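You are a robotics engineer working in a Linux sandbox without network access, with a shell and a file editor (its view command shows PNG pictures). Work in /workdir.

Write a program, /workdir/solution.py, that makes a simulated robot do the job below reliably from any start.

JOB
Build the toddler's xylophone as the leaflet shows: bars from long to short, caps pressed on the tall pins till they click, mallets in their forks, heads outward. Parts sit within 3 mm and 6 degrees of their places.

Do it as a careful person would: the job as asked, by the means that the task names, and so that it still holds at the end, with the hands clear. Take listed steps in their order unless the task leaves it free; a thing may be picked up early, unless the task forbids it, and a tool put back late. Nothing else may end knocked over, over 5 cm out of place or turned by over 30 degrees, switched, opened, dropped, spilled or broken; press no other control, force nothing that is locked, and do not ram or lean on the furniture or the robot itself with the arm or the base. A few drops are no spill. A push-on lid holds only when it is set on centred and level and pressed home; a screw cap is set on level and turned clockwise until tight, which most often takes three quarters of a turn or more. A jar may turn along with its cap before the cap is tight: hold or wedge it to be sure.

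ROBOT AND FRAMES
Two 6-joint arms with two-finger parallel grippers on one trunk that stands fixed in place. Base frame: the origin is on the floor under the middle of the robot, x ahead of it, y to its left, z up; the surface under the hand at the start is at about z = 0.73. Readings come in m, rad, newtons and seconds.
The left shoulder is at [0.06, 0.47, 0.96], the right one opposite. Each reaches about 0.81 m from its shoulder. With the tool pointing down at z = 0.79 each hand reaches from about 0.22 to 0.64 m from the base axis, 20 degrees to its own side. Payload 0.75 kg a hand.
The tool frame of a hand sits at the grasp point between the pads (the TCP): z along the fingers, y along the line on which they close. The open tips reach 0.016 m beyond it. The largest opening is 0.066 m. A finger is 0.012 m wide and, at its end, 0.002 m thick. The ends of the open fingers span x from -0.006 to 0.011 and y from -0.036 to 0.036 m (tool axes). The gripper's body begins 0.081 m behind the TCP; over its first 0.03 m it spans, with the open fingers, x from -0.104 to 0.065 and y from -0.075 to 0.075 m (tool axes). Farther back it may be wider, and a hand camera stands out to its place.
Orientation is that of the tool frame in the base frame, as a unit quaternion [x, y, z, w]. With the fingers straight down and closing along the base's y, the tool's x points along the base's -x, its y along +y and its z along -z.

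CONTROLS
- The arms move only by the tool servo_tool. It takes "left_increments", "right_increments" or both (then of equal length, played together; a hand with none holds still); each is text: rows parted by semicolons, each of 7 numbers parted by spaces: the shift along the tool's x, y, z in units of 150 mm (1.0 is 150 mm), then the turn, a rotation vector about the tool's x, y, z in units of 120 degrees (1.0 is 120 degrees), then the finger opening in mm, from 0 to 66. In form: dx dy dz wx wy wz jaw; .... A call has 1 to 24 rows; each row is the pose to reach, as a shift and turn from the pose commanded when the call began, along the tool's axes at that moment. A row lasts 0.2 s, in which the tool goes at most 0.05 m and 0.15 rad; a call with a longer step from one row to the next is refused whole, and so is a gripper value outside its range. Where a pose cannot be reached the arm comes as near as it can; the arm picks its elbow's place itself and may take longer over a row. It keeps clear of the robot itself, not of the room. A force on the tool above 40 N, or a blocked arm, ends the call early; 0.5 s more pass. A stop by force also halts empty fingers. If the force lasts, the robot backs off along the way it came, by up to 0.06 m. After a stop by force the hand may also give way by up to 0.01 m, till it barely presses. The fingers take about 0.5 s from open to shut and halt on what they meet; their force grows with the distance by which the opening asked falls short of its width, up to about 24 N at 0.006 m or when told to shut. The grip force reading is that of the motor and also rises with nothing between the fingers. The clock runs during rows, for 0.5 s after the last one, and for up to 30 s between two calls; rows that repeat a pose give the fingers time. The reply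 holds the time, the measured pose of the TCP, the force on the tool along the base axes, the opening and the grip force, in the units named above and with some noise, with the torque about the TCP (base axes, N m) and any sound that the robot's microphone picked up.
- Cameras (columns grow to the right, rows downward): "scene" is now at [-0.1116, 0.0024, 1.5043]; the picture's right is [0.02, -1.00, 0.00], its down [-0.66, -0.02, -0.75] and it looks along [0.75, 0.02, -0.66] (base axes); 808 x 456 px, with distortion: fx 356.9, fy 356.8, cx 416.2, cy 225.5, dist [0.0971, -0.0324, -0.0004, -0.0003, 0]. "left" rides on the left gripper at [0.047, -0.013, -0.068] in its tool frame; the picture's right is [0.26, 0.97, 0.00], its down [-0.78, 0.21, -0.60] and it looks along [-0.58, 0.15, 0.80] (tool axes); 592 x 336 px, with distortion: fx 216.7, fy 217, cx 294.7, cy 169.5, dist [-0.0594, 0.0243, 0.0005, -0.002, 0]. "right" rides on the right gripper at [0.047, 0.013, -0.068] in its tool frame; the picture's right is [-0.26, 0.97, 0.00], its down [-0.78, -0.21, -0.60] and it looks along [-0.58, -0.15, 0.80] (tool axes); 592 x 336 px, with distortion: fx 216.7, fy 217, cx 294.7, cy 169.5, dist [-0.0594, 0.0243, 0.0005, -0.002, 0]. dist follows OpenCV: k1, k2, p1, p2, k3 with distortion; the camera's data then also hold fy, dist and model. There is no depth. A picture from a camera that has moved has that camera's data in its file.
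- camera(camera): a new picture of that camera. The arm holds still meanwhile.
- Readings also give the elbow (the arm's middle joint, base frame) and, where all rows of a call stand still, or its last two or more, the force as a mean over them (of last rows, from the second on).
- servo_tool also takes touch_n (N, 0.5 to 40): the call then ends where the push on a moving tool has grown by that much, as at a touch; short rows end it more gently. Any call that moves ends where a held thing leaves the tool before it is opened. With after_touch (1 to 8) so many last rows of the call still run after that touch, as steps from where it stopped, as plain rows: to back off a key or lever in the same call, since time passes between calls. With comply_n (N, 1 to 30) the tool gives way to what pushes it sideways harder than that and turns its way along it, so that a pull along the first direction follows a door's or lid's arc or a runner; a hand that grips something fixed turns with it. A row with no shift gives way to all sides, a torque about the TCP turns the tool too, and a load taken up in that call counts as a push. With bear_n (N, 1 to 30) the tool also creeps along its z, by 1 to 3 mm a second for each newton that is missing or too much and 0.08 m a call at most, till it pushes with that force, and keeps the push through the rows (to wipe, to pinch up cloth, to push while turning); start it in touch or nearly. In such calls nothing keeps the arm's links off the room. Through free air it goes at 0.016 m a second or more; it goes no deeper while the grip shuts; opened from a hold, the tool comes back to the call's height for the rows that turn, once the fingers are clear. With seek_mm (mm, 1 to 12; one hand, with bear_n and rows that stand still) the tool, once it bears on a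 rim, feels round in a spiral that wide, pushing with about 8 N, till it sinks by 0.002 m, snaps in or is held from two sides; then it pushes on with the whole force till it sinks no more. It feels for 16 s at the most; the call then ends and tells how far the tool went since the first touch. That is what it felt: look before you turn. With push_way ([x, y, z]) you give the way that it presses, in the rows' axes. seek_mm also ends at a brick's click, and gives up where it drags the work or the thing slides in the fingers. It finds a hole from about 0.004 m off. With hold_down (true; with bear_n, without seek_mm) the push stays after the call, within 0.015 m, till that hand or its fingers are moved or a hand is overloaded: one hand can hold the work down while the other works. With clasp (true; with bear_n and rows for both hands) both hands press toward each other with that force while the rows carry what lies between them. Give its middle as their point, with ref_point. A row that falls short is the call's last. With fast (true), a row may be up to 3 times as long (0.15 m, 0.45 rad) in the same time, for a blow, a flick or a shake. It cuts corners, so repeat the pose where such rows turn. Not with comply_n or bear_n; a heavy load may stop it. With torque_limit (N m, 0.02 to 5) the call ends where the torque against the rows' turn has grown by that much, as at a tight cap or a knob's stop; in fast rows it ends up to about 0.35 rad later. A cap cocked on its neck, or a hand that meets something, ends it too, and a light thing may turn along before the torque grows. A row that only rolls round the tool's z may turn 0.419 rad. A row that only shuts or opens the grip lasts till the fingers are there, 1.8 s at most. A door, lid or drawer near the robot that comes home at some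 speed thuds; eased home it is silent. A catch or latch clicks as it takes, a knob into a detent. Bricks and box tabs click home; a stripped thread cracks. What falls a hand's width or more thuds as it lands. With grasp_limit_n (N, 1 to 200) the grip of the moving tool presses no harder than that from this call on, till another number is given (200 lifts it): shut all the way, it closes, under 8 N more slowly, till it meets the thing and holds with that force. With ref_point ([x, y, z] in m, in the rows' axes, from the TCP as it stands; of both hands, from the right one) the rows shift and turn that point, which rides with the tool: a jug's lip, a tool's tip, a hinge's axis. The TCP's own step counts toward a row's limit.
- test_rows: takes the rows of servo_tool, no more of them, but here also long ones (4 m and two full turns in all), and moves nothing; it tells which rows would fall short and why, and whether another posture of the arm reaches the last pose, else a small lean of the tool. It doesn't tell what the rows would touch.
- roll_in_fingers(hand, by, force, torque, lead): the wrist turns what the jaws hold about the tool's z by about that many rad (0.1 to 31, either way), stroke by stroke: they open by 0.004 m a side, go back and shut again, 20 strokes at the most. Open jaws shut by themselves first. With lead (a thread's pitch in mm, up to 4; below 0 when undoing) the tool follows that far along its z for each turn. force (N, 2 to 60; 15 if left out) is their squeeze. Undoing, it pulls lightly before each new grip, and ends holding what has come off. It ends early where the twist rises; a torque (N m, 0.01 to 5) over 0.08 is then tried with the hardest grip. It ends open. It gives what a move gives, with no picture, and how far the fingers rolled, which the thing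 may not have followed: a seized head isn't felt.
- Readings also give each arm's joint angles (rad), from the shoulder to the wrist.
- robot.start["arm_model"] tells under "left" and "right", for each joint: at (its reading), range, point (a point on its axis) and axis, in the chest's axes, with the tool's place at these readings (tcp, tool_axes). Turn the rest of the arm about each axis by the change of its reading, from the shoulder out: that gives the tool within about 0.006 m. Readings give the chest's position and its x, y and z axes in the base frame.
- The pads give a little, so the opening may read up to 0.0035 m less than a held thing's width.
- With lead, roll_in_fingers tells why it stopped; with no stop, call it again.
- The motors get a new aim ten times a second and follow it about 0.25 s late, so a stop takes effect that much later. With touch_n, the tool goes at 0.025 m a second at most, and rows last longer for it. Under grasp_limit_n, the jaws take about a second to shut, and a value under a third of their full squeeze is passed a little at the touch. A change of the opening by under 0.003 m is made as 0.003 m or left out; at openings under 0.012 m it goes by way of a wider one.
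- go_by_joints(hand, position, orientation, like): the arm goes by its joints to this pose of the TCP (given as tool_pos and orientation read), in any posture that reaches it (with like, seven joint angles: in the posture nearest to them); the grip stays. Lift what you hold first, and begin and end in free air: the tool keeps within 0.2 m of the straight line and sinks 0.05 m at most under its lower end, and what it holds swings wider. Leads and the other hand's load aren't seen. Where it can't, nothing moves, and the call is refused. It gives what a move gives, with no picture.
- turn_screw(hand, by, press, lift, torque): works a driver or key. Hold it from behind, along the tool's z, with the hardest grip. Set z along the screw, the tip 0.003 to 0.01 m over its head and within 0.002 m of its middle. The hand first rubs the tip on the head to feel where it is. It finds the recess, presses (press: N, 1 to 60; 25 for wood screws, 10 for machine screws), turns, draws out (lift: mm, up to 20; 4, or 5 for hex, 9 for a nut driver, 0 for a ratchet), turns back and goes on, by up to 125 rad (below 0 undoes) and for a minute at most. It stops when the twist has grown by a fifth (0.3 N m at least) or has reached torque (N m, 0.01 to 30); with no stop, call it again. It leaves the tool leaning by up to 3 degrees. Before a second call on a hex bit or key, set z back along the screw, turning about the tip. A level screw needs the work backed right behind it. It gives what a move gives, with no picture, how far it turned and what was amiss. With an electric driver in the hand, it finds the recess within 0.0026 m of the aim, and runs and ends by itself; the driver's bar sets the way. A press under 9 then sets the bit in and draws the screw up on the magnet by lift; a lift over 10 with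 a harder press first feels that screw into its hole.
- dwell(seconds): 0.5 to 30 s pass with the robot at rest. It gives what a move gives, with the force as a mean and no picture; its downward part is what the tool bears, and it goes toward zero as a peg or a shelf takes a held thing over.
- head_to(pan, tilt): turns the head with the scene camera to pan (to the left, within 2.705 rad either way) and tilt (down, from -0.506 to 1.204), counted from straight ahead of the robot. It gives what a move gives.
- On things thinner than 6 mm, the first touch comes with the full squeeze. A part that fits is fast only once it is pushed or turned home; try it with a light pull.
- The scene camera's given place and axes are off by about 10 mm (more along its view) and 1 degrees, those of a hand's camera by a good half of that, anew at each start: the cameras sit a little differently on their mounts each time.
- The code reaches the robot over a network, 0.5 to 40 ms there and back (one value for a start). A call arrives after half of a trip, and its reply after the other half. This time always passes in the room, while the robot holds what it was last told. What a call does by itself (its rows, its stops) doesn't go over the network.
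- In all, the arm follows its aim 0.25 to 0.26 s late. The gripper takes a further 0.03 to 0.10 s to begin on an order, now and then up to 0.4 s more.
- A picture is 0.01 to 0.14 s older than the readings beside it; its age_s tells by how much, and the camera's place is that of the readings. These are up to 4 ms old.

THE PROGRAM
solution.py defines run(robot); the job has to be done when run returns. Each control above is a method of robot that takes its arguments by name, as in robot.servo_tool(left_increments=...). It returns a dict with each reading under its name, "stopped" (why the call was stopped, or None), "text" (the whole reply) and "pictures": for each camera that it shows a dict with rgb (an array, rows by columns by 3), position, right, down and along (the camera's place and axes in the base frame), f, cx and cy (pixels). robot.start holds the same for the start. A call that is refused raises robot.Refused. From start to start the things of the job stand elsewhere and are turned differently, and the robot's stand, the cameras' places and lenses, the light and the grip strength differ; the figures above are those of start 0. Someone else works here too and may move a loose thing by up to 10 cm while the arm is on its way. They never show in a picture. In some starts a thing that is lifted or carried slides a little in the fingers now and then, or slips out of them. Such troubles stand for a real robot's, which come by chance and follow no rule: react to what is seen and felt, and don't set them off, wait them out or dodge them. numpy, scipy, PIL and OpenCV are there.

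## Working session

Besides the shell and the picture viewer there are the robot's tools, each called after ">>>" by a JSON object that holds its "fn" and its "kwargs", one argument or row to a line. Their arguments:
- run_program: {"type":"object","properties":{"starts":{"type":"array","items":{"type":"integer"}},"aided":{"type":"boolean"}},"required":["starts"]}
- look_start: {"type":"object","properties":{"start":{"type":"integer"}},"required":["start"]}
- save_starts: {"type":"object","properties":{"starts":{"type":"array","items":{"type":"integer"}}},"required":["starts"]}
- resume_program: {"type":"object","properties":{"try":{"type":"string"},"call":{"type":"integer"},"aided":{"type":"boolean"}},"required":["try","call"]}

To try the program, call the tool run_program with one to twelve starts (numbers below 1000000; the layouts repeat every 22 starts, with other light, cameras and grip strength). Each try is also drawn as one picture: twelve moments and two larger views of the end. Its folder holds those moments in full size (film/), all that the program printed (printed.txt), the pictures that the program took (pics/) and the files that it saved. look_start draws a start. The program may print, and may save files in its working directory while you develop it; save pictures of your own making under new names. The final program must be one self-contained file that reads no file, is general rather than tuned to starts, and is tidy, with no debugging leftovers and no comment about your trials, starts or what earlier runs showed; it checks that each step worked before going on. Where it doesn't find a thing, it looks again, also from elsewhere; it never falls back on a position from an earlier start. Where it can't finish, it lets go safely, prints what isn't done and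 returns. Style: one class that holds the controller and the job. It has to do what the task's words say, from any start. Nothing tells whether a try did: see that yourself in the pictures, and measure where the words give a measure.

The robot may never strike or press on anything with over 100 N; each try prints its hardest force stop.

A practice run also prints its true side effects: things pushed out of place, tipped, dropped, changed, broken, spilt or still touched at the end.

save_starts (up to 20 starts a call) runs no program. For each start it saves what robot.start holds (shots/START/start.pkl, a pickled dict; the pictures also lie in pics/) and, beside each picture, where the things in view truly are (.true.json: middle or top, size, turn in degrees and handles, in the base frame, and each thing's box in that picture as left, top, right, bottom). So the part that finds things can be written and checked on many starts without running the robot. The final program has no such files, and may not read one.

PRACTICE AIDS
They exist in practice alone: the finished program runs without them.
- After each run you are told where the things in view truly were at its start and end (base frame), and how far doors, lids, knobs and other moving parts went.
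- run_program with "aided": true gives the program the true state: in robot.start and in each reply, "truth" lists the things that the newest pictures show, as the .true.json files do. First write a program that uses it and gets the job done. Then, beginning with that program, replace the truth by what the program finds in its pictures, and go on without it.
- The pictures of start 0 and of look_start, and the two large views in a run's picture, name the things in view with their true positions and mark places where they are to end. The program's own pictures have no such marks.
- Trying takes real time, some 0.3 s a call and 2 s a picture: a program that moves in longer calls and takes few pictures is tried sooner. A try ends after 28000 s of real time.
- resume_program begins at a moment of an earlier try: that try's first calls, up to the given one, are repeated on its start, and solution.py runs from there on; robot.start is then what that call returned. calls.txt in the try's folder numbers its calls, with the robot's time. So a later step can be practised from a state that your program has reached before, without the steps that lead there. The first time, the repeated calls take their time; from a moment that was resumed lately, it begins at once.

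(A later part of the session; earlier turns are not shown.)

```bash
cd /workdir; sed -n 1501,1880p solution.py
```

```text
        if part.kind == "bar" and T[2, 2] > 0.9 and (costs + part.costs).min() > 2:
            for symmetry, skew in product(part.symmetries, np.arange(-42, 43, 6) * DEG):
                turned = askew(T @ symmetry @ part.grips, skew)
                more = self.hold_costs(hand, part, T, turned, boxes) + 1.5 + (skew / (15 * DEG)) ** 2
                more[width_in(part, part.grips) < BAR_WIDTH] = np.inf
                chosen = np.isfinite(more)
                ends = shift(z=3 * MM) @ turned[chosen] @ inv(part.grips[chosen])
                more[chosen] += 3 * (clearances(corners_of(part.boxes), ends, boxes + [self.mat], MM) < 0)
                tools, costs = np.where((more < costs)[:, None, None], turned, tools), np.minimum(more, costs)
        return costs + part.costs, tools

    def resting_poses(self, part):
        """Where and how the part can be put down for a while: level, and well clear of other things."""
        spots = grid((0.28, 0.31, 0.34, 0.42, 0.5), (0, 0.06, -0.06, 0.12, -0.12, 0.26, -0.26, 0.34, -0.34))
        poses = np.concatenate([shift(*spot, self.floor(spot)) @ part.rests for spot in spots])
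        pieces = corners_of(part.boxes)
        poses = poses[clearances(pieces, poses, self.obstacles(part), 0.03) > 0.025]
        on_mat = abs(apply(inv(self.mat.T) @ poses, pieces.reshape(-1, 3))[..., :2]) - self.mat.half[:2]
        return poses[(on_mat < -0.012).all((1, 2)) | (on_mat > 0.015).all(1).any(1)]

    def route(self, part, place, starts, reluctance=0):
        """The cheapest way to the place from these holds, straight or by a rest on the table.

        The starts give grips and their costs for each hand; the reluctance adds to the cost of going straight.
        The result has the hand, the grip's number, the part's pose at the end of this leg, and whether
        that is its place. It is None if there is no way.
        """
        boxes, goal = self.surroundings(part), self.frame() @ place.seat
        at_first = boxes if part.in_hand is None else self.surroundings(part, 8 * MM)

        def legs(T, final, boxes, extra=0):
            for hand, (grips, costs) in starts.items():
                which = cheapest_few(costs, len(costs) if final else 200)
                if len(which):
                    more, tools = self.holds(hand, part, T, grips[which], final, boxes)
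                    best = (costs[which] + more).argmin()
                    yield SimpleNamespace(cost=costs[which[best]] + more[best] + extra, hand=hand, grip=which[best],
                                          T=tools[best] @ inv(grips[which[best]]), final=final)

        def onward(T, boxes):
            if part.kind == "bar":
                T = flat(*T[:2, 3], self.floor(T[:2, 3]), heading(T)) @ part.rests[0]
            chosen = [(hand, cheapest_few(costs, 200), costs) for hand, costs in ends.items()]
            return 1 + min((self.holds(hand, part, T, part.grips[which], boxes=boxes)[0] + costs[which]).min(initial=20)
                           for hand, which, costs in chosen)

        least = min(costs.min() for _, costs in starts.values())
        routes = list(legs(goal, True, at_first, reluctance))
        if routes and min(route.cost for route in routes) > least + 2:
            ends = {hand: self.holds(hand, part, goal, part.grips, True, boxes)[0] + part.costs for hand in HANDS}
            rests = self.resting_poses(part)
            rough = np.array([min(route.cost for route in legs(T, False, None, onward(T, None))) for T in rests])
            for k in cheapest_few(rough, 40):
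                if rough[k] > min(route.cost for route in routes) - 0.7:
                    break
                routes += legs(rests[k], False, at_first, onward(rests[k], boxes))
        return min((route for route in routes if np.isfinite(route.cost)), key=lambda route: route.cost, default=None)

    def any_rest(self, hand):
        """A pose in which the held part meets a free spot of the table, however it sits in the fingers."""
        part, boxes = self.held[hand], self.obstacles()
        spots = np.unique(self.resting_poses(part)[:, :2, 3].round(2), axis=0)
        ways = pose(leaning(*grid(np.arange(-90, 91, 30) * DEG, np.arange(0, 51, 10) * DEG).T), np.zeros(3))
        own = corners_of(moved(part.in_hand, part.boxes))
        pieces = np.concatenate([own, finger_pieces(part.width)])
        ways[:, :3, 3] = -np.c_[(ways @ part.in_hand)[:, :2, 3], apply(ways, pieces.reshape(-1, 3))[..., 2].min(1)]
        tools = np.array([shift(*spot, self.floor(spot)) @ way for spot in spots for way in ways]).reshape(-1, 4, 4)
        costs = (self.pose_costs(hand, tools) + 100 * apply(tools, own.reshape(-1, 3))[..., 2].max(1)
                 + 2 * lack(clearances(np.concatenate([pieces, body_pieces(hand)]), tools, boxes), 0.04))
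        if not np.isfinite(costs).any():
            raise Setback("there is no free spot on the table")
        return tools[costs.argmin()] @ part.in_hand

    def pushes(self, part):
        """The ways to move a loose part with the shut fingertips: the spot that they touch, their way and run-ups.

        They can push at a long side or a round end or, without a run-up, drag a bar by a hole, which doesn't turn it.
        """
        corners = corners_of(moved(part.T, part.boxes))[-1]
        body = box_round(corners, 0, 2 * corners[:, 2].max() - 16 * MM)
        all_round = about(EZ, heading(self.mat.T) + np.arange(0, 360, 30) * DEG)[:, :, 0]
        on_edge = part.kind == "bar" and part.T[2, 2] < 0.7
        sides = [] if part.kind == "cap" else [body.half[:2].argmin()] if on_edge else (0, 1)
        for axis, side, far in product(sides, (1, -1), (0.02, 0.035, 0.05)):
            inward, across = -side * body.T[:3, axis], body.half[1 - axis] * body.T[:3, 1 - axis]
            for share in (0, 0.45, -0.45, 0.85, -0.85) if length(across) > 0.02 else (0,):
                yield body.T[:3, 3] - body.half[axis] * inward + share * across, far * inward, (0.01, 0.016, 0.026)
        if part.kind != "bar":
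            radius = HEAD_RADIUS if part.kind == "mallet" else CAP_RADIUS
            for inward, far in product(all_round, (0.02, 0.035)):
                spot = part.T[:3, 3] + (radius - 5 * MM) * EZ - radius * inward
                yield spot, far * inward, (0.005, 0.01, 0.016, 0.026)
        if part.kind == "bar" and part.T[2, 2] > 0.98:
            for hole, way, far in product(apply(part.T, -part.marks), all_round, (0.03, 0.06, 0.11, 0.2)):
                yield hole, far * way, (0,)

    def pushed_to(self, part, spot, way, turning, boxes):
        """Where a push leaves a loose part. None if it would meet one of the boxes or leave the table."""
        pieces, bottom = corners_of(part.boxes), np.sort(corners_of(moved(part.T, part.boxes))[0, :, 2])[3]
        path = pushed(part.T, spot, way, 0.8 * part.boxes[-1].half[0] if turning else np.inf)
        path = np.array([flat(*T[:2, 3], bottom, heading(T)) for T in path]) @ part.rests[0]
        x, y = path[-1, :2, 3]
        if not (0.22 < x < 0.8 and abs(y) < 0.62) or clearances(pieces, path, boxes, MM).min() < -3 * MM:
            return None
        fall = pose(np.eye(3), np.outer(np.linspace(0, min(self.floor((x, y)) - bottom, 0), 12), EZ)) @ path[-1]
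        gaps = clearances(pieces, fall, boxes, MM)
        return fall[np.cumprod(gaps > min(gaps[0], 0) - MM).sum() - 1]

    def push_costs(self, hand, tools, way, boxes):
        """What these first poses of the tool cost for a push along the way."""
        fingers, costs = finger_pieces(0), np.zeros(len(tools))
        for share in (0, 1, 0.5):
            chosen = np.isfinite(costs)
            if chosen.any():
                there = shift(*share * way) @ tools[chosen]
                costs[chosen] += (self.pose_costs(hand, there) / 2
                                  + lack(clearances(fingers, there, boxes, 4 * MM), 3 * MM)
                                  + lack(clearances(body_pieces(hand), there, boxes, 15 * MM), 15 * MM))
        return costs

    def prospect(self, part, T):
        """The cost of taking a part if it lay at T. Where that is high, what counts is how much nearer it has come."""
        now, then = (min(length((there[:3, 3] - shoulder)[:2]) for shoulder in SHOULDER.values())
                     for there in (part.T, T))
        return min([self.takes(hand, part, T)[0].min() for hand in HANDS] + [max(4, AWKWARD + 100 * (then - now))])

    def best_push(self, part):
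        """The push after which a part is best taken: cost, hand, the tool's first pose, its way, the part's end."""
        boxes, own, options = self.surroundings(part, 3 * MM), moved(part.T, part.boxes), []
        ways = leaning(*grid(np.arange(-165, 181, 15) * DEG, np.arange(5, 56, 10) * DEG).T)
        farthest = 0.036 if self.on_frame(part.T[:3, 3]) else np.inf
        for spot, way, run_ups in self.pushes(part):
            end = self.pushed_to(part, spot, way, any(run_ups), boxes) if length(way) < farthest else None
            if end is None:
                continue
            found = []
            for hand, run_up in product(HANDS, run_ups):
                start, whole = spot - run_up * unit(way), way + run_up * unit(way)
                tools = pose(ways, np.r_[start[:2], max(self.floor(start), start[2])]) @ shift(*-TIP)
                costs = self.push_costs(hand, tools, whole, boxes) + 4 * length(whole)
                if run_up:
                    costs += 2 * lack(clearances(finger_pieces(0), tools, own) - 2 * MM, 3 * MM)
                found.append((costs.min(), hand, tools[costs.argmin()], whole, end))
            cost, *push = min(found, key=lambda option: option[0])
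            if np.isfinite(cost):
                options.append((cost + self.prospect(part, end), *push))
        return min(options, key=lambda option: option[0], default=None)

    # ------------------------------------------------------------ taking and putting

    def make_room(self, hand):
        self.park(HANDS[1 - HANDS.index(hand)])

    def check_on(self, hand, part, slack):
        """Measures a part afresh that should be in the hand's sight. It may have been moved or be gone."""
        view, before = self.look(hand), self.where(part)
        steps = np.linspace(-slack, slack, 15)
        moves = grid(steps, steps, (-3 * MM, 0, 3 * MM), (0, -3 * DEG, 3 * DEG))
        around = pose(about(EZ, moves[:, 3]) @ before[:3, :3], before[:3, 3] + moves[:, :3])
        guess = best_placements([view], part.outline, around, blur=2)[0]
        guess[2, 3] = before[2, 3]
        fit = self.measure(view, part, guess, self.blockers(part), (6, 4, 3, 2, 1.5, 1.5))
        part.seat, part.T = None, fit and fit.T
        if not fit:
            self.last_seen = before[:3, 3]
            self.find_parts([view], fallen=True)
        change = np.full(6, np.inf) if part.T is None else to_twist(inv(before) @ part.T)
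        if length(change[:3]) > slack + 4 * MM or length(change[3:]) > 12 * DEG:
            raise Setback(f"the {part.name} isn't as it was")
        self.last_seen = None

    def peer_at(self, hand, part):
        """Takes a last look at a part right under the fingers. If their shadow dims its edges, its pose is kept."""
        view = self.look(hand)
        covariance = spread_in(part.T, (2, 2, 0.8), (0.7, 0.7, 2))
        fit = fit_outline([view], part.outline, part.T, covariance, (4, 3, 2, 1.5, 1.5), boxes=self.blockers(part))
        if fit.share > 0.78 and fit.strain < 16:
            part.T = fit.T
        elif fit.share < 0.5 or part.kind != "cap":
            self.check_on(hand, part, 4 * MM)

    def study(self, part):
        """Measures a loose part from right above it."""
        hand, T = self.overlook(part.T[:3, 3], np.random.uniform(-0.8, 0.8), 0.1)
        self.make_room(hand)
        self.jaw[hand] = 66 * MM
        self.travel(hand, T)
        self.check_on(hand, part, 15 * MM)

    def way_from(self, part, place):
        """The route of a loose part, with the grip in which it is taken."""
        lowest = sorted(corners_of(moved(part.T, part.boxes))[0], key=lambda corner: corner[2])[:4]
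        part.T = shift(z=max(0, min(self.floor(corner) - corner[2] for corner in lowest))) @ part.T
        takes = {hand: self.takes(hand, part, part.T) for hand in HANDS}
        route = self.route(part, place, {hand: (part.grips, takes[hand][0]) for hand in HANDS})
        return route, route and inv(part.T) @ takes[route.hand][1][route.grip]

    def shove(self, part, hand, tool, way, end):
        """Pushes a loose part with the shut fingertips, from that pose of the tool along the way."""
        grip = inv(part.T) @ tool
        self.make_room(hand)
        self.jaw[hand] = 0
        self.travel(hand, shift(z=0.035) @ tool @ shift(z=-0.02))
        self.check_on(hand, part, 12 * MM)
        start = pose(tool[:3, :3], apply(part.T @ grip, TIP)) @ shift(*-TIP)
        hover = corners_of(moved(part.T, part.boxes))[..., 2].max() - apply(start, TIP)[2] + 8 * MM
        self.travel(hand, shift(z=hover + 8 * MM) @ start)
        self.land(hand, shift(z=hover) @ start, (TIP,), 1.5 * MM)
        part.T, part.shoves, self.last_seen = None, part.shoves + 1, end[:3, 3]
        self.mishaps.append(start)
        self.lower_to(hand, apply(start, TIP)[2] - 4 * MM, TIP)
        self.slide(hand, way + 6 * MM * unit(way), 4 * MM)
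        self.rise(hand, 0.035)

    def hover_over_frame(self, hand, grip, point):
        """Brings a point of the empty hand a little above where it is in a pose that is given in the frame's axes."""
        self.make_room(hand)
        self.travel(hand, shift(z=17 * MM) @ self.frame() @ grip)
        for tolerance in (np.inf, 0.8 * MM):
            if not self.sight_frame(self.look(hand)):
                self.find_frame(hand)
                raise Setback("the frame isn't where it was")
            self.land(hand, self.frame() @ grip, (point,), tolerance)

    def hemmed_in(self, part):
        """Tells whether a loose part lies close behind the frame, and the frame may still be drawn away from it."""
        x, y, z = (inv(self.frame()) @ part.T)[:3, 3]
        behind = PLATE_FAR - 0.015 < x < PLATE_FAR + 0.05 and abs(y) < PLATE_HALF_WIDTH + 0.03 and z < RAIL_TOP
        return behind and not self.frame_drawn

    def draw_frame(self, hand):
        """Draws the frame toward the robot by the inner fork on that hand's side."""
        fork = pose(leaning(0, 30 * DEG), [FORK_X, SIDE[hand] * FORK_Y[0], PLATE_TOP + 7 * MM]) @ shift(*-PAD)
        self.jaw[hand] = 24 * MM
        self.hover_over_frame(hand, shift(z=0.025) @ fork, PAD)
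        self.frame_drawn = True
        if self.lower_to(hand, apply(fork, PAD)[2], step=2.5 * MM) > 4 * MM:
            raise Setback("the fingers don't get down round the fork")
        before = apply(self.tool(hand), PAD)
        try:
            self.set_jaw(hand, 0)
            self.glide(hand, -FRAME_DRAW * EX)
        finally:
            self.state[self.FRAME_STATE][:2] += (apply(self.tool(hand), PAD) - before)[:2]
            self.doubt[self.FRAME_STATE, self.FRAME_STATE] += np.diag(self.FRAME_DOUBT / 3) ** 2
            self.set_jaw(hand, 24 * MM)
        self.rise(hand, 0.035)
        self.find_frame(hand)

    def pick(self, part, place):
        """Grips a loose part in a way that suits its place. For one that lies awkwardly, room is made first."""
        side = "left" if place.seat[1, 3] > 0 else "right"
        if self.hemmed_in(part) and len(self.mishaps) > 5:
            return self.draw_frame(side)
        route, grip = self.way_from(part, place)
        if not route or route.cost > AWKWARD:
            self.study(part)
            route, grip = self.way_from(part, place)
        if not route or route.cost > AWKWARD + 3 * part.shoves:
            push = self.best_push(part)
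            if self.hemmed_in(part) and not (push and push[0] < AWKWARD):
                return self.draw_frame(side)
            if push and (not route or push[0] < route.cost):
                return self.shove(part, *push[1:])
        if not route:
            part.snags, self.last_seen = part.snags + 1, part.T[:3, 3]
            raise Setback(f"no hand can take the {part.name} there")
        T, hand, squared = part.T, route.hand, part.grips[route.grip]
        self.make_room(hand)
        self.jaw[hand] = min(width_in(part, grip) + JAW_SPARE, 66 * MM)
        self.travel(hand, shift(z=0.035) @ T @ grip @ shift(z=-0.03))
        self.check_on(hand, part, 12 * MM)
        hover = corners_of(moved(part.T, part.boxes))[..., 2].max() - apply(part.T @ grip, PAD)[2] + 10 * MM
        self.travel(hand, shift(z=hover + 8 * MM) @ part.T @ grip)
        for _ in range(3):
            self.land(hand, shift(z=hover) @ part.T @ grip, tolerance=1.2 * MM)
            self.peer_at(hand, part)
            if length((apply(self.tool(hand), PAD) - apply(part.T @ grip, PAD))[:2]) < 1.8 * MM:
                break
        short = self.lower_to(hand, apply(part.T @ grip, PAD)[2], step=2.5 * MM)
        if short > 3.5 * MM:
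            raise Setback(f"the fingers don't get down round the {part.name}")
        self.set_jaw(hand, 0)
        off = (apply(inv(part.T @ grip) @ self.tool(hand), PAD) - PAD) * [1, 0, 1]
        part.in_hand = part.gripped = shift(*-off) @ inv(squared)
        self.held[hand], part.T = part, None
        part.width, part.widest, part.failures = width_in(part, squared), width_in(part, grip), 0
        self.check_grip(hand)
        self.rise(hand, 0.03)

    def check_grip(self, hand):
        """Makes sure by the opening that the part is between the fingers."""
        part = self.held[hand]
        if not part.width - 5 * MM < self.reading[hand + "_grip_width"] < part.widest + 3 * MM:
            self.last_seen = apply(self.tool(hand), PAD)
            self.let_go(hand)
            raise Setback(f"the {part.name} isn't in the grip")

    def let_go(self, hand):
        """Opens the fingers and lifts the hand off. Returns where the part was."""
        part = self.held[hand]
        T, self.held[hand], part.in_hand = self.tool(hand) @ part.in_hand, None, None
        self.set_jaw(hand, max(part.width, self.reading[hand + "_grip_width"]) + JAW_SPARE)
        self.rise(hand, 0.035)
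        return T

    def fit_in_hand(self, view, part):
        """Fits a held part in a view whose pose is given in the tool's axes."""
        def fitted(start, reaches=(2, 1.5, 1.5, 1.5)):
            pitch = 1.5 if part.kind == "mallet" else 4
            return fit_outline([view], part.outline, start, spread_in(start, (3, 1.5, 3), (1.5, pitch, 1.5)), reaches)

        def agreement(fit):
            return fit.count * fit.share

        if part.kind == "cap":
            # A cap seen end on shows little of its depth and lean, so these are kept near what they were at the grip.
            covariance = spread_in(SIGHT @ part.gripped[:3, :3], (2, 0.7, 1.2), (0.7, 1.4, 1))
            starts = pose(np.eye(3), grid((0, -1, 1, -2, 2), (0, -0.7, 0.7), [0]) @ SIGHT * MM) @ part.gripped
            fits = [fit_outline([view], part.outline, part.gripped, covariance, (1.5,) * 3, start) for start in starts]
            return max(fits, key=lambda fit: fit.share - 0.008 * fit.strain)
        fit = fitted(part.in_hand)
        if fit.share < 0.85:
            fit = max(fit, fitted(part.in_hand, (5, 4, 3, 2, 1.5, 1.5)), key=agreement)
        if fit.share < 0.85:
            slips = grid(np.arange(-14, 15, 2) * MM, [0], np.arange(-14, 15, 2) * MM, np.arange(-30, 31, 3) * DEG)
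            around = pose(about(EY, slips[:, 3]), PAD + slips[:, :3]) @ shift(*-PAD) @ part.in_hand
            starts = best_placements([view], part.outline, around, blur=1.5)
            if part.width == 2 * HEAD_RADIUS:
                # Held by its round head, a mallet can also swing sideways.
                swings = about(unit(np.cross(EX, part.in_hand[1, :3])), np.arange(-13, 14, 2) * DEG)
                starts += list(part.in_hand @ pose(swings, np.zeros(3)))
            slipped = max((fitted(start, (3, 2, 1.5, 1.5)) for start in starts), key=agreement)
            if slipped.share > max(0.65, fit.share + 0.1):
                fit = max(fit, slipped, key=agreement)
        return fit

    def inspect(self, hand, over_frame=True):
        """Measures how the part sits in the fingers, and where the hand is over the frame."""
        self.check_grip(hand)
        part, view = self.held[hand], self.look(hand)
        own = SimpleNamespace(**{**vars(view), "T": self.camera_mount(hand)})
        fit = self.fit_in_hand(own, part)
        if fit.share < 0.5 or fit.count < 15:
            if over_frame:
                raise Setback(f"the {part.name} can't be made out in the fingers")
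            return
        before, part.in_hand = part.in_hand, fit.T
        if part.kind == "cap" and cap_upset(own, fit.T):
            part.gripped, part.in_hand = part.gripped @ UPSIDE_DOWN, fit.T @ UPSIDE_DOWN
        if length(to_twist(inv(before) @ part.in_hand)[3:]) > 10 * DEG:
            raise Setback(f"the {part.name} sits otherwise in the fingers than it did")
        self.doubt[self.FRAME_STATE, self.FRAME_STATE] += np.diag([0.3 * MM, 0.3 * MM, 0.05 * DEG]) ** 2
        if over_frame and not self.sight_frame(view):
            self.rise(hand, 0.035)
            self.find_frame(hand)
            raise Setback("the frame isn't where it was")

    def misfit(self, hand, seat):
        """How far the held part's marks are from where the seat has them, and by what angle it leans."""
        part = self.held[hand]
        T, goal = self.tool(hand) @ part.in_hand, self.frame() @ seat
        axis = 0 if part.kind == "mallet" else 2
        return apply(T, part.marks) - apply(goal, part.marks), np.arccos(min(1, T[:3, axis] @ goal[:3, axis]))

    def line_up(self, hand, seat, hover, tolerance):
        """Brings the held part to that height right above its seat."""
        part = self.held[hand]

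        def goal():
            return shift(z=hover) @ self.frame() @ seat @ inv(part.in_hand)

        self.travel(hand, shift(z=0.014) @ goal())
        self.inspect(hand)
        for attempt in range(5):
            if leeway(self.joints_for(hand, goal())) < -0.03:
                raise Setback(f"the {part.name} doesn't reach its place in this grip")
            self.land(hand, goal(), apply(part.in_hand, part.marks), 0.7 * tolerance)
            self.inspect(hand)
            miss, lean = self.misfit(hand, seat)
```

```bash
cd /workdir; sed -n 1881,2170p solution.py
```

```text
            if length(miss[:, :2]).max() < tolerance * (1 + 0.15 * attempt) and lean < 4 * DEG:
                return
        raise Setback(f"the {part.name} can't be lined up")

    def put_aside(self, hand, T):
        """Sets the held part down on the table."""
        part = self.held[hand]
        self.travel(hand, shift(z=0.025) @ T @ inv(part.in_hand))
        if part.failures < PATIENCE:
            self.inspect(hand, over_frame=False)
        self.land(hand, shift(z=8 * MM) @ T @ inv(part.in_hand))
        if self.lower_to(hand, T[2, 3] - MM, part.in_hand[:3, 3]) > 12 * MM:
            raise Setback(f"the {part.name} doesn't get down to the table")
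        there = self.let_go(hand)
        part.T = pose(T[:3, :3], np.r_[there[:2, 3], T[2, 3]])

    def put_bar(self, hand, place, seat):
        part = self.held[hand]
        self.line_up(hand, seat, TALL_PIN - RAIL_TOP + 4 * MM, 0.7 * MM)
        middle = part.in_hand[:3, 3]
        self.lower_to(hand, seat[2, 3] + 11 * MM, middle)
        self.inspect(hand)
        miss = self.misfit(hand, seat)[0]
        if length(miss[:, :2]).max() > 2.2 * MM or miss[:, 2].max() > SHORT_PIN - RAIL_TOP - 1.5 * MM:
            raise Setback(f"the {part.name} doesn't go over its pins")
        self.lower_to(hand, seat[2, 3], part.in_hand[:3, 3], 2.5 * MM)

    def put_cap(self, hand, place, seat):
        part, on_tip = self.held[hand], TALL_PIN + CAP_HEIGHT / 2
        for _ in range(4):
            self.line_up(hand, seat, on_tip + 2 * MM - CAP_SEAT, 0.6 * MM)
            middle = part.in_hand[:3, 3]
            self.slide(hand, EZ * (on_tip - 5.5 * MM - apply(self.tool(hand), middle)[2]))
            miss = self.misfit(hand, seat)[0][0]
            if miss[2] < on_tip - 2.5 * MM - CAP_SEAT and length(miss[:2]) < 1.6 * MM:
                self.lower_to(hand, CAP_SEAT + 2 * MM, middle)
                return self.press(hand, place, (12, 18, 24, 30))
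        raise Setback("the cap doesn't find its pin")

    def put_mallet(self, hand, place, seat):
        """The forks don't guide a mallet along its handle, so it is set in anew if it has drifted that way."""
        aim = seat
        for attempt in range(3):
            if attempt:
                self.rise(hand, 0.025)
            self.line_up(hand, aim, 18 * MM, 1.0 * MM)
            self.lower_to(hand, seat[2, 3] + 1.5 * MM, self.held[hand].in_hand[:3, 3])
            self.inspect(hand)
            drift = self.misfit(hand, seat)[0].mean(0) @ self.frame()[:3, 1]
            if abs(drift) < (1.3 + 0.3 * attempt) * MM:
                break
            aim = shift(y=-0.7 * drift) @ aim

    def deliver(self, hand, place, aside=False):
        """Takes the held part to its place or, if this grip won't do for that, to a rest on the table."""
        part = self.held[hand]
        reluctance = 50 * (aside or part.failures >= PATIENCE)
        route = self.route(part, place, {hand: (inv(part.in_hand)[None], np.zeros(1))}, reluctance)
        if not route or (route.final and (aside or part.failures > PATIENCE)):
            return self.put_aside(hand, self.any_rest(hand))
        if not route.final:
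            return self.put_aside(hand, route.T)
        seat = inv(self.frame()) @ route.T
        {"bar": self.put_bar, "cap": self.put_cap, "mallet": self.put_mallet}[part.kind](hand, place, seat)
        part.seat, place.part = seat, part
        self.let_go(hand)
        view = self.look(hand)
        self.sight_frame(view)
        self.verify(view, place)

    def press_home(self, place):
        """Presses a cap that sits on its pin with the shut fingertips."""
        part, best = place.part, {}
        for hand in HANDS:
            costs, tools = self.holds(hand, part, self.where(part), part.grips, True, self.surroundings(part))
            best[hand] = costs.min(), tools[costs.argmin()][:3, :3]
        hand = min(HANDS, key=lambda hand: best[hand][0])
        on_top = inv(self.frame()) @ pose(best[hand][1], apply(self.where(part), CAP_HEIGHT / 2 * EZ)) @ shift(*-TIP)
        self.jaw[hand] = 0
        self.hover_over_frame(hand, shift(z=8 * MM) @ on_top, TIP)
        self.lower_to(hand, apply(on_top, TIP)[2] + MM, TIP)
        self.press(hand, place, (18, 26, 32, 37))
        self.rise(hand, 0.035)

    def verify(self, view, place):
        """Looks if a part sits in its place. Returns its pose as the view shows it, or None."""
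        part, T = place.part, self.where(place.part)
        covariance = spread_in(T, (2, 2, 1), (0.7, 0.7, 2))
        fit = fit_outline([view], part.outline, T, covariance, (5, 3, 2, 1.5, 1.5), boxes=self.blockers(part))
        marks = apply(inv(self.frame()) @ fit.T, part.marks)
        misses = min((abs(ends - apply(place.seat, part.marks)) for ends in (marks, marks[::-1])), key=np.max)
        seated = fit.share > 0.6 and length(misses[:, :2]).max() < 2.5 * MM and misses[:, 2].max() < 3.5 * MM
        place.done = place.clicked if part.kind == "cap" else seated
        if seated and part.kind == "bar" and length(view.T[:3, 3] - T[:3, 3]) < 0.16:
            part.seat = inv(self.frame()) @ flat(*fit.T[:2, 3], BAR_SEAT, heading(fit.T))
        return fit.T if fit.share > 0.6 else None

    # ------------------------------------------------------------ the job

    def loose_for(self, place):
        return [part for part in self.parts
                if part.kind == place.kind and part.index in (None, place.index) and part.seat is None]

    def part_for(self, place):
        """The part to go on with. Like parts are dealt out to their places from left to right."""
        like = self.loose_for(place)
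        self.search(lambda: any(part.T is not None for part in like))
        known = sorted((part for part in like if part.T is not None), key=lambda part: -part.T[1, 3])
        if not known:
            raise Setback(f"{place.name} can't be found")
        rank = sum(other.kind == place.kind and not other.part and other.seat[1, 3] > place.seat[1, 3]
                   for other in self.places)
        order = [(part.snags > 4, part is not place.meant, not self.on_frame(part.T[:3, 3]), abs(k - rank))
                 for k, part in enumerate(known)]
        place.meant = known[order.index(min(order))]
        return place.meant

    def capped(self, bar):
        return any(place.kind == "cap" and place.index == bar.index and place.part for place in self.places)

    def buried(self, cap, place):
        """Tells whether a cap is gone from sight, or lies on the plate where the fingers don't get at it."""
        if cap.T is None or not self.on_frame(cap.T[:3, 3]) or cap.T[2, 3] > BAR_SEAT + 5 * MM:
            return cap.T is None
        route = self.way_from(cap, place)[0]
        return not route or route.cost > AWKWARD

    def take_off(self, part, place):
        """Takes a loose part off the frame and sets it on the table."""
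        def step(hand):
            if hand:
                return self.deliver(hand, place, aside=True)
            self.search(lambda: part.T is not None, self.last_seen)
            if part.T is None:
                raise Setback(f"the {part.name} can't be found")
            self.pick(part, place)

        self.persist(place.name, step, lambda: part.T is not None and not self.on_frame(part.T[:3, 3]), 10)

    def dig_out(self, cap, place, spot):
        """Lifts off uncapped bars, the nearest first, till a fallen cap can be taken out. Then puts them back."""
        bars = self.places[:len(BAR_NAMES)]
        while self.buried(cap, place):
            y, span = (spot[1], 1.0) if cap.T is None else (cap.T[1, 3], 0.07)
            gaps = [abs(self.where(bar.part)[1, 3] - y) if bar.done and not self.capped(bar) else np.inf
                    for bar in bars]
            if min(gaps) > span:
                break
            bar = bars[np.argmin(gaps)]
            part, there = bar.part, self.where(bar.part)
            part.T, part.seat, bar.part, bar.done = there, None, None, False
            self.take_off(part, bar)
            self.search(lambda: cap.T is not None, there[:3, 3], all_over=False)
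        if cap.T is not None and self.on_frame(cap.T[:3, 3]):
            self.take_off(cap, place)
        for bar in bars:
            if not bar.done:
                self.fill(bar)

    def track_down(self, place):
        """Finds the part that was last lost from sight, and digs it out if it is a cap among the bars."""
        like, spot, self.last_seen = self.loose_for(place), self.last_seen, None
        self.search(lambda: all(part.T is not None for part in like), spot)
        for part in like:
            if part.kind == "cap" and part.snags <= 4 and self.buried(part, place):
                part.snags += 3
                self.dig_out(part, place, spot)

    def look_closer(self, place):
        """Verifies a place from right above it."""
        hand, T = self.overlook(self.where(place.part)[:3, 3], np.random.uniform(-0.8, 0.8), 0.12)
        self.make_room(hand)
        self.jaw[hand] = 66 * MM
        view = self.look_from(hand, T)
        if not self.sight_frame(view):
            view = self.find_frame(hand)
        return self.verify(view, place)

    def mend(self, place):
        """Takes a second look at a part that doesn't seem to be home, and presses it home or counts it as loose."""
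        part, seen = place.part, self.look_closer(place)
        if place.done or (part.kind == "bar" and self.capped(place)):
            return
        if part.kind == "cap" and seen is not None and length((seen - self.where(part))[:2, 3]) < 2.5 * MM:
            return self.press_home(place)
        self.last_seen = self.where(part)[:3, 3]
        part.T, part.seat, place.part = seen, None, None

    def recover(self):
        """Gets the hands off what they may touch, and sees what they still hold."""
        for hand in HANDS:
            self.mishaps.append(self.tool(hand))
            with suppress(Setback):
                if self.held[hand]:
                    self.held[hand].failures += 1
                    self.check_grip(hand)
                if self.tool(hand)[2, 3] < 0.14:
                    self.rise(hand, 0.03)

    def empty_hands(self):
        """Puts down what the hands hold."""
        for hand in HANDS:
            for _ in range(3):
                if self.held[hand]:
                    self.held[hand].failures = PATIENCE
                    try:
                        self.put_aside(hand, self.any_rest(hand))
                    except Setback:
                        self.recover()
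            if self.held[hand]:
                with suppress(Setback):
                    self.let_go(hand)

    def persist(self, name, step, finished, most=30):
        """Takes steps till the work is finished. Each starts from what the last left, told which hand is full."""
        self.mishaps = []
        for _ in range(most):
            try:
                step(next((hand for hand in HANDS if self.held[hand]), None))
            except (Setback, ValueError) as setback:
                print(f"{name}: {setback}")
                self.recover()
            if finished():
                return
        self.empty_hands()

    def fill(self, place):
        def step(hand):
            if hand:
                self.deliver(hand, place)
            elif place.part:
                self.mend(place)
            elif self.last_seen is not None:
                self.track_down(place)
            else:
                self.pick(self.part_for(place), place)

        self.persist(place.name, step, lambda: place.done or not self.ready(place))

    def ready(self, place):
        return place.kind != "cap" or self.places[place.index].done

    def review(self):
        """Looks the xylophone over, each half with the nearer hand's camera, and closer at what seems amiss."""
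        for hand in HANDS:
            self.jaw[hand] = 66 * MM
            view = self.find_frame(hand)
            done = [place for place in self.places if place.done and SIDE[hand] * place.seat[1, 3] > 0]
            for place in done:
                self.verify(view, place)
            for place in done:
                if not place.done:
                    self.look_closer(place)

    def build(self):
        self.persist("the survey", lambda hand: self.survey(), self.known, 3)
        if not self.known():
            raise Setback("the things can't be found")
        due = []
        for kind in ("bar", "cap", "mallet"):
            due += [place for place in self.places if place.kind == kind]
            for _ in range(3):
                for place in due:
                    if not place.done and self.ready(place):
                        self.fill(place)
                with suppress(Setback):
                    self.review()
                if all(place.done for place in due):
                    break

    def run(self):
        try:
            self.build()
        except (Setback, ValueError) as setback:
            print(f"Giving up: {setback}")
        finally:
            self.empty_hands()
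            for hand in HANDS:
                with suppress(Setback):
                    self.park(hand)
        undone = [place.name for place in self.places if not place.done]
        print("Not done: " + ", ".join(undone) if undone else "The xylophone is built.")


def run(robot):
    XylophoneBuilder(robot).run()
```

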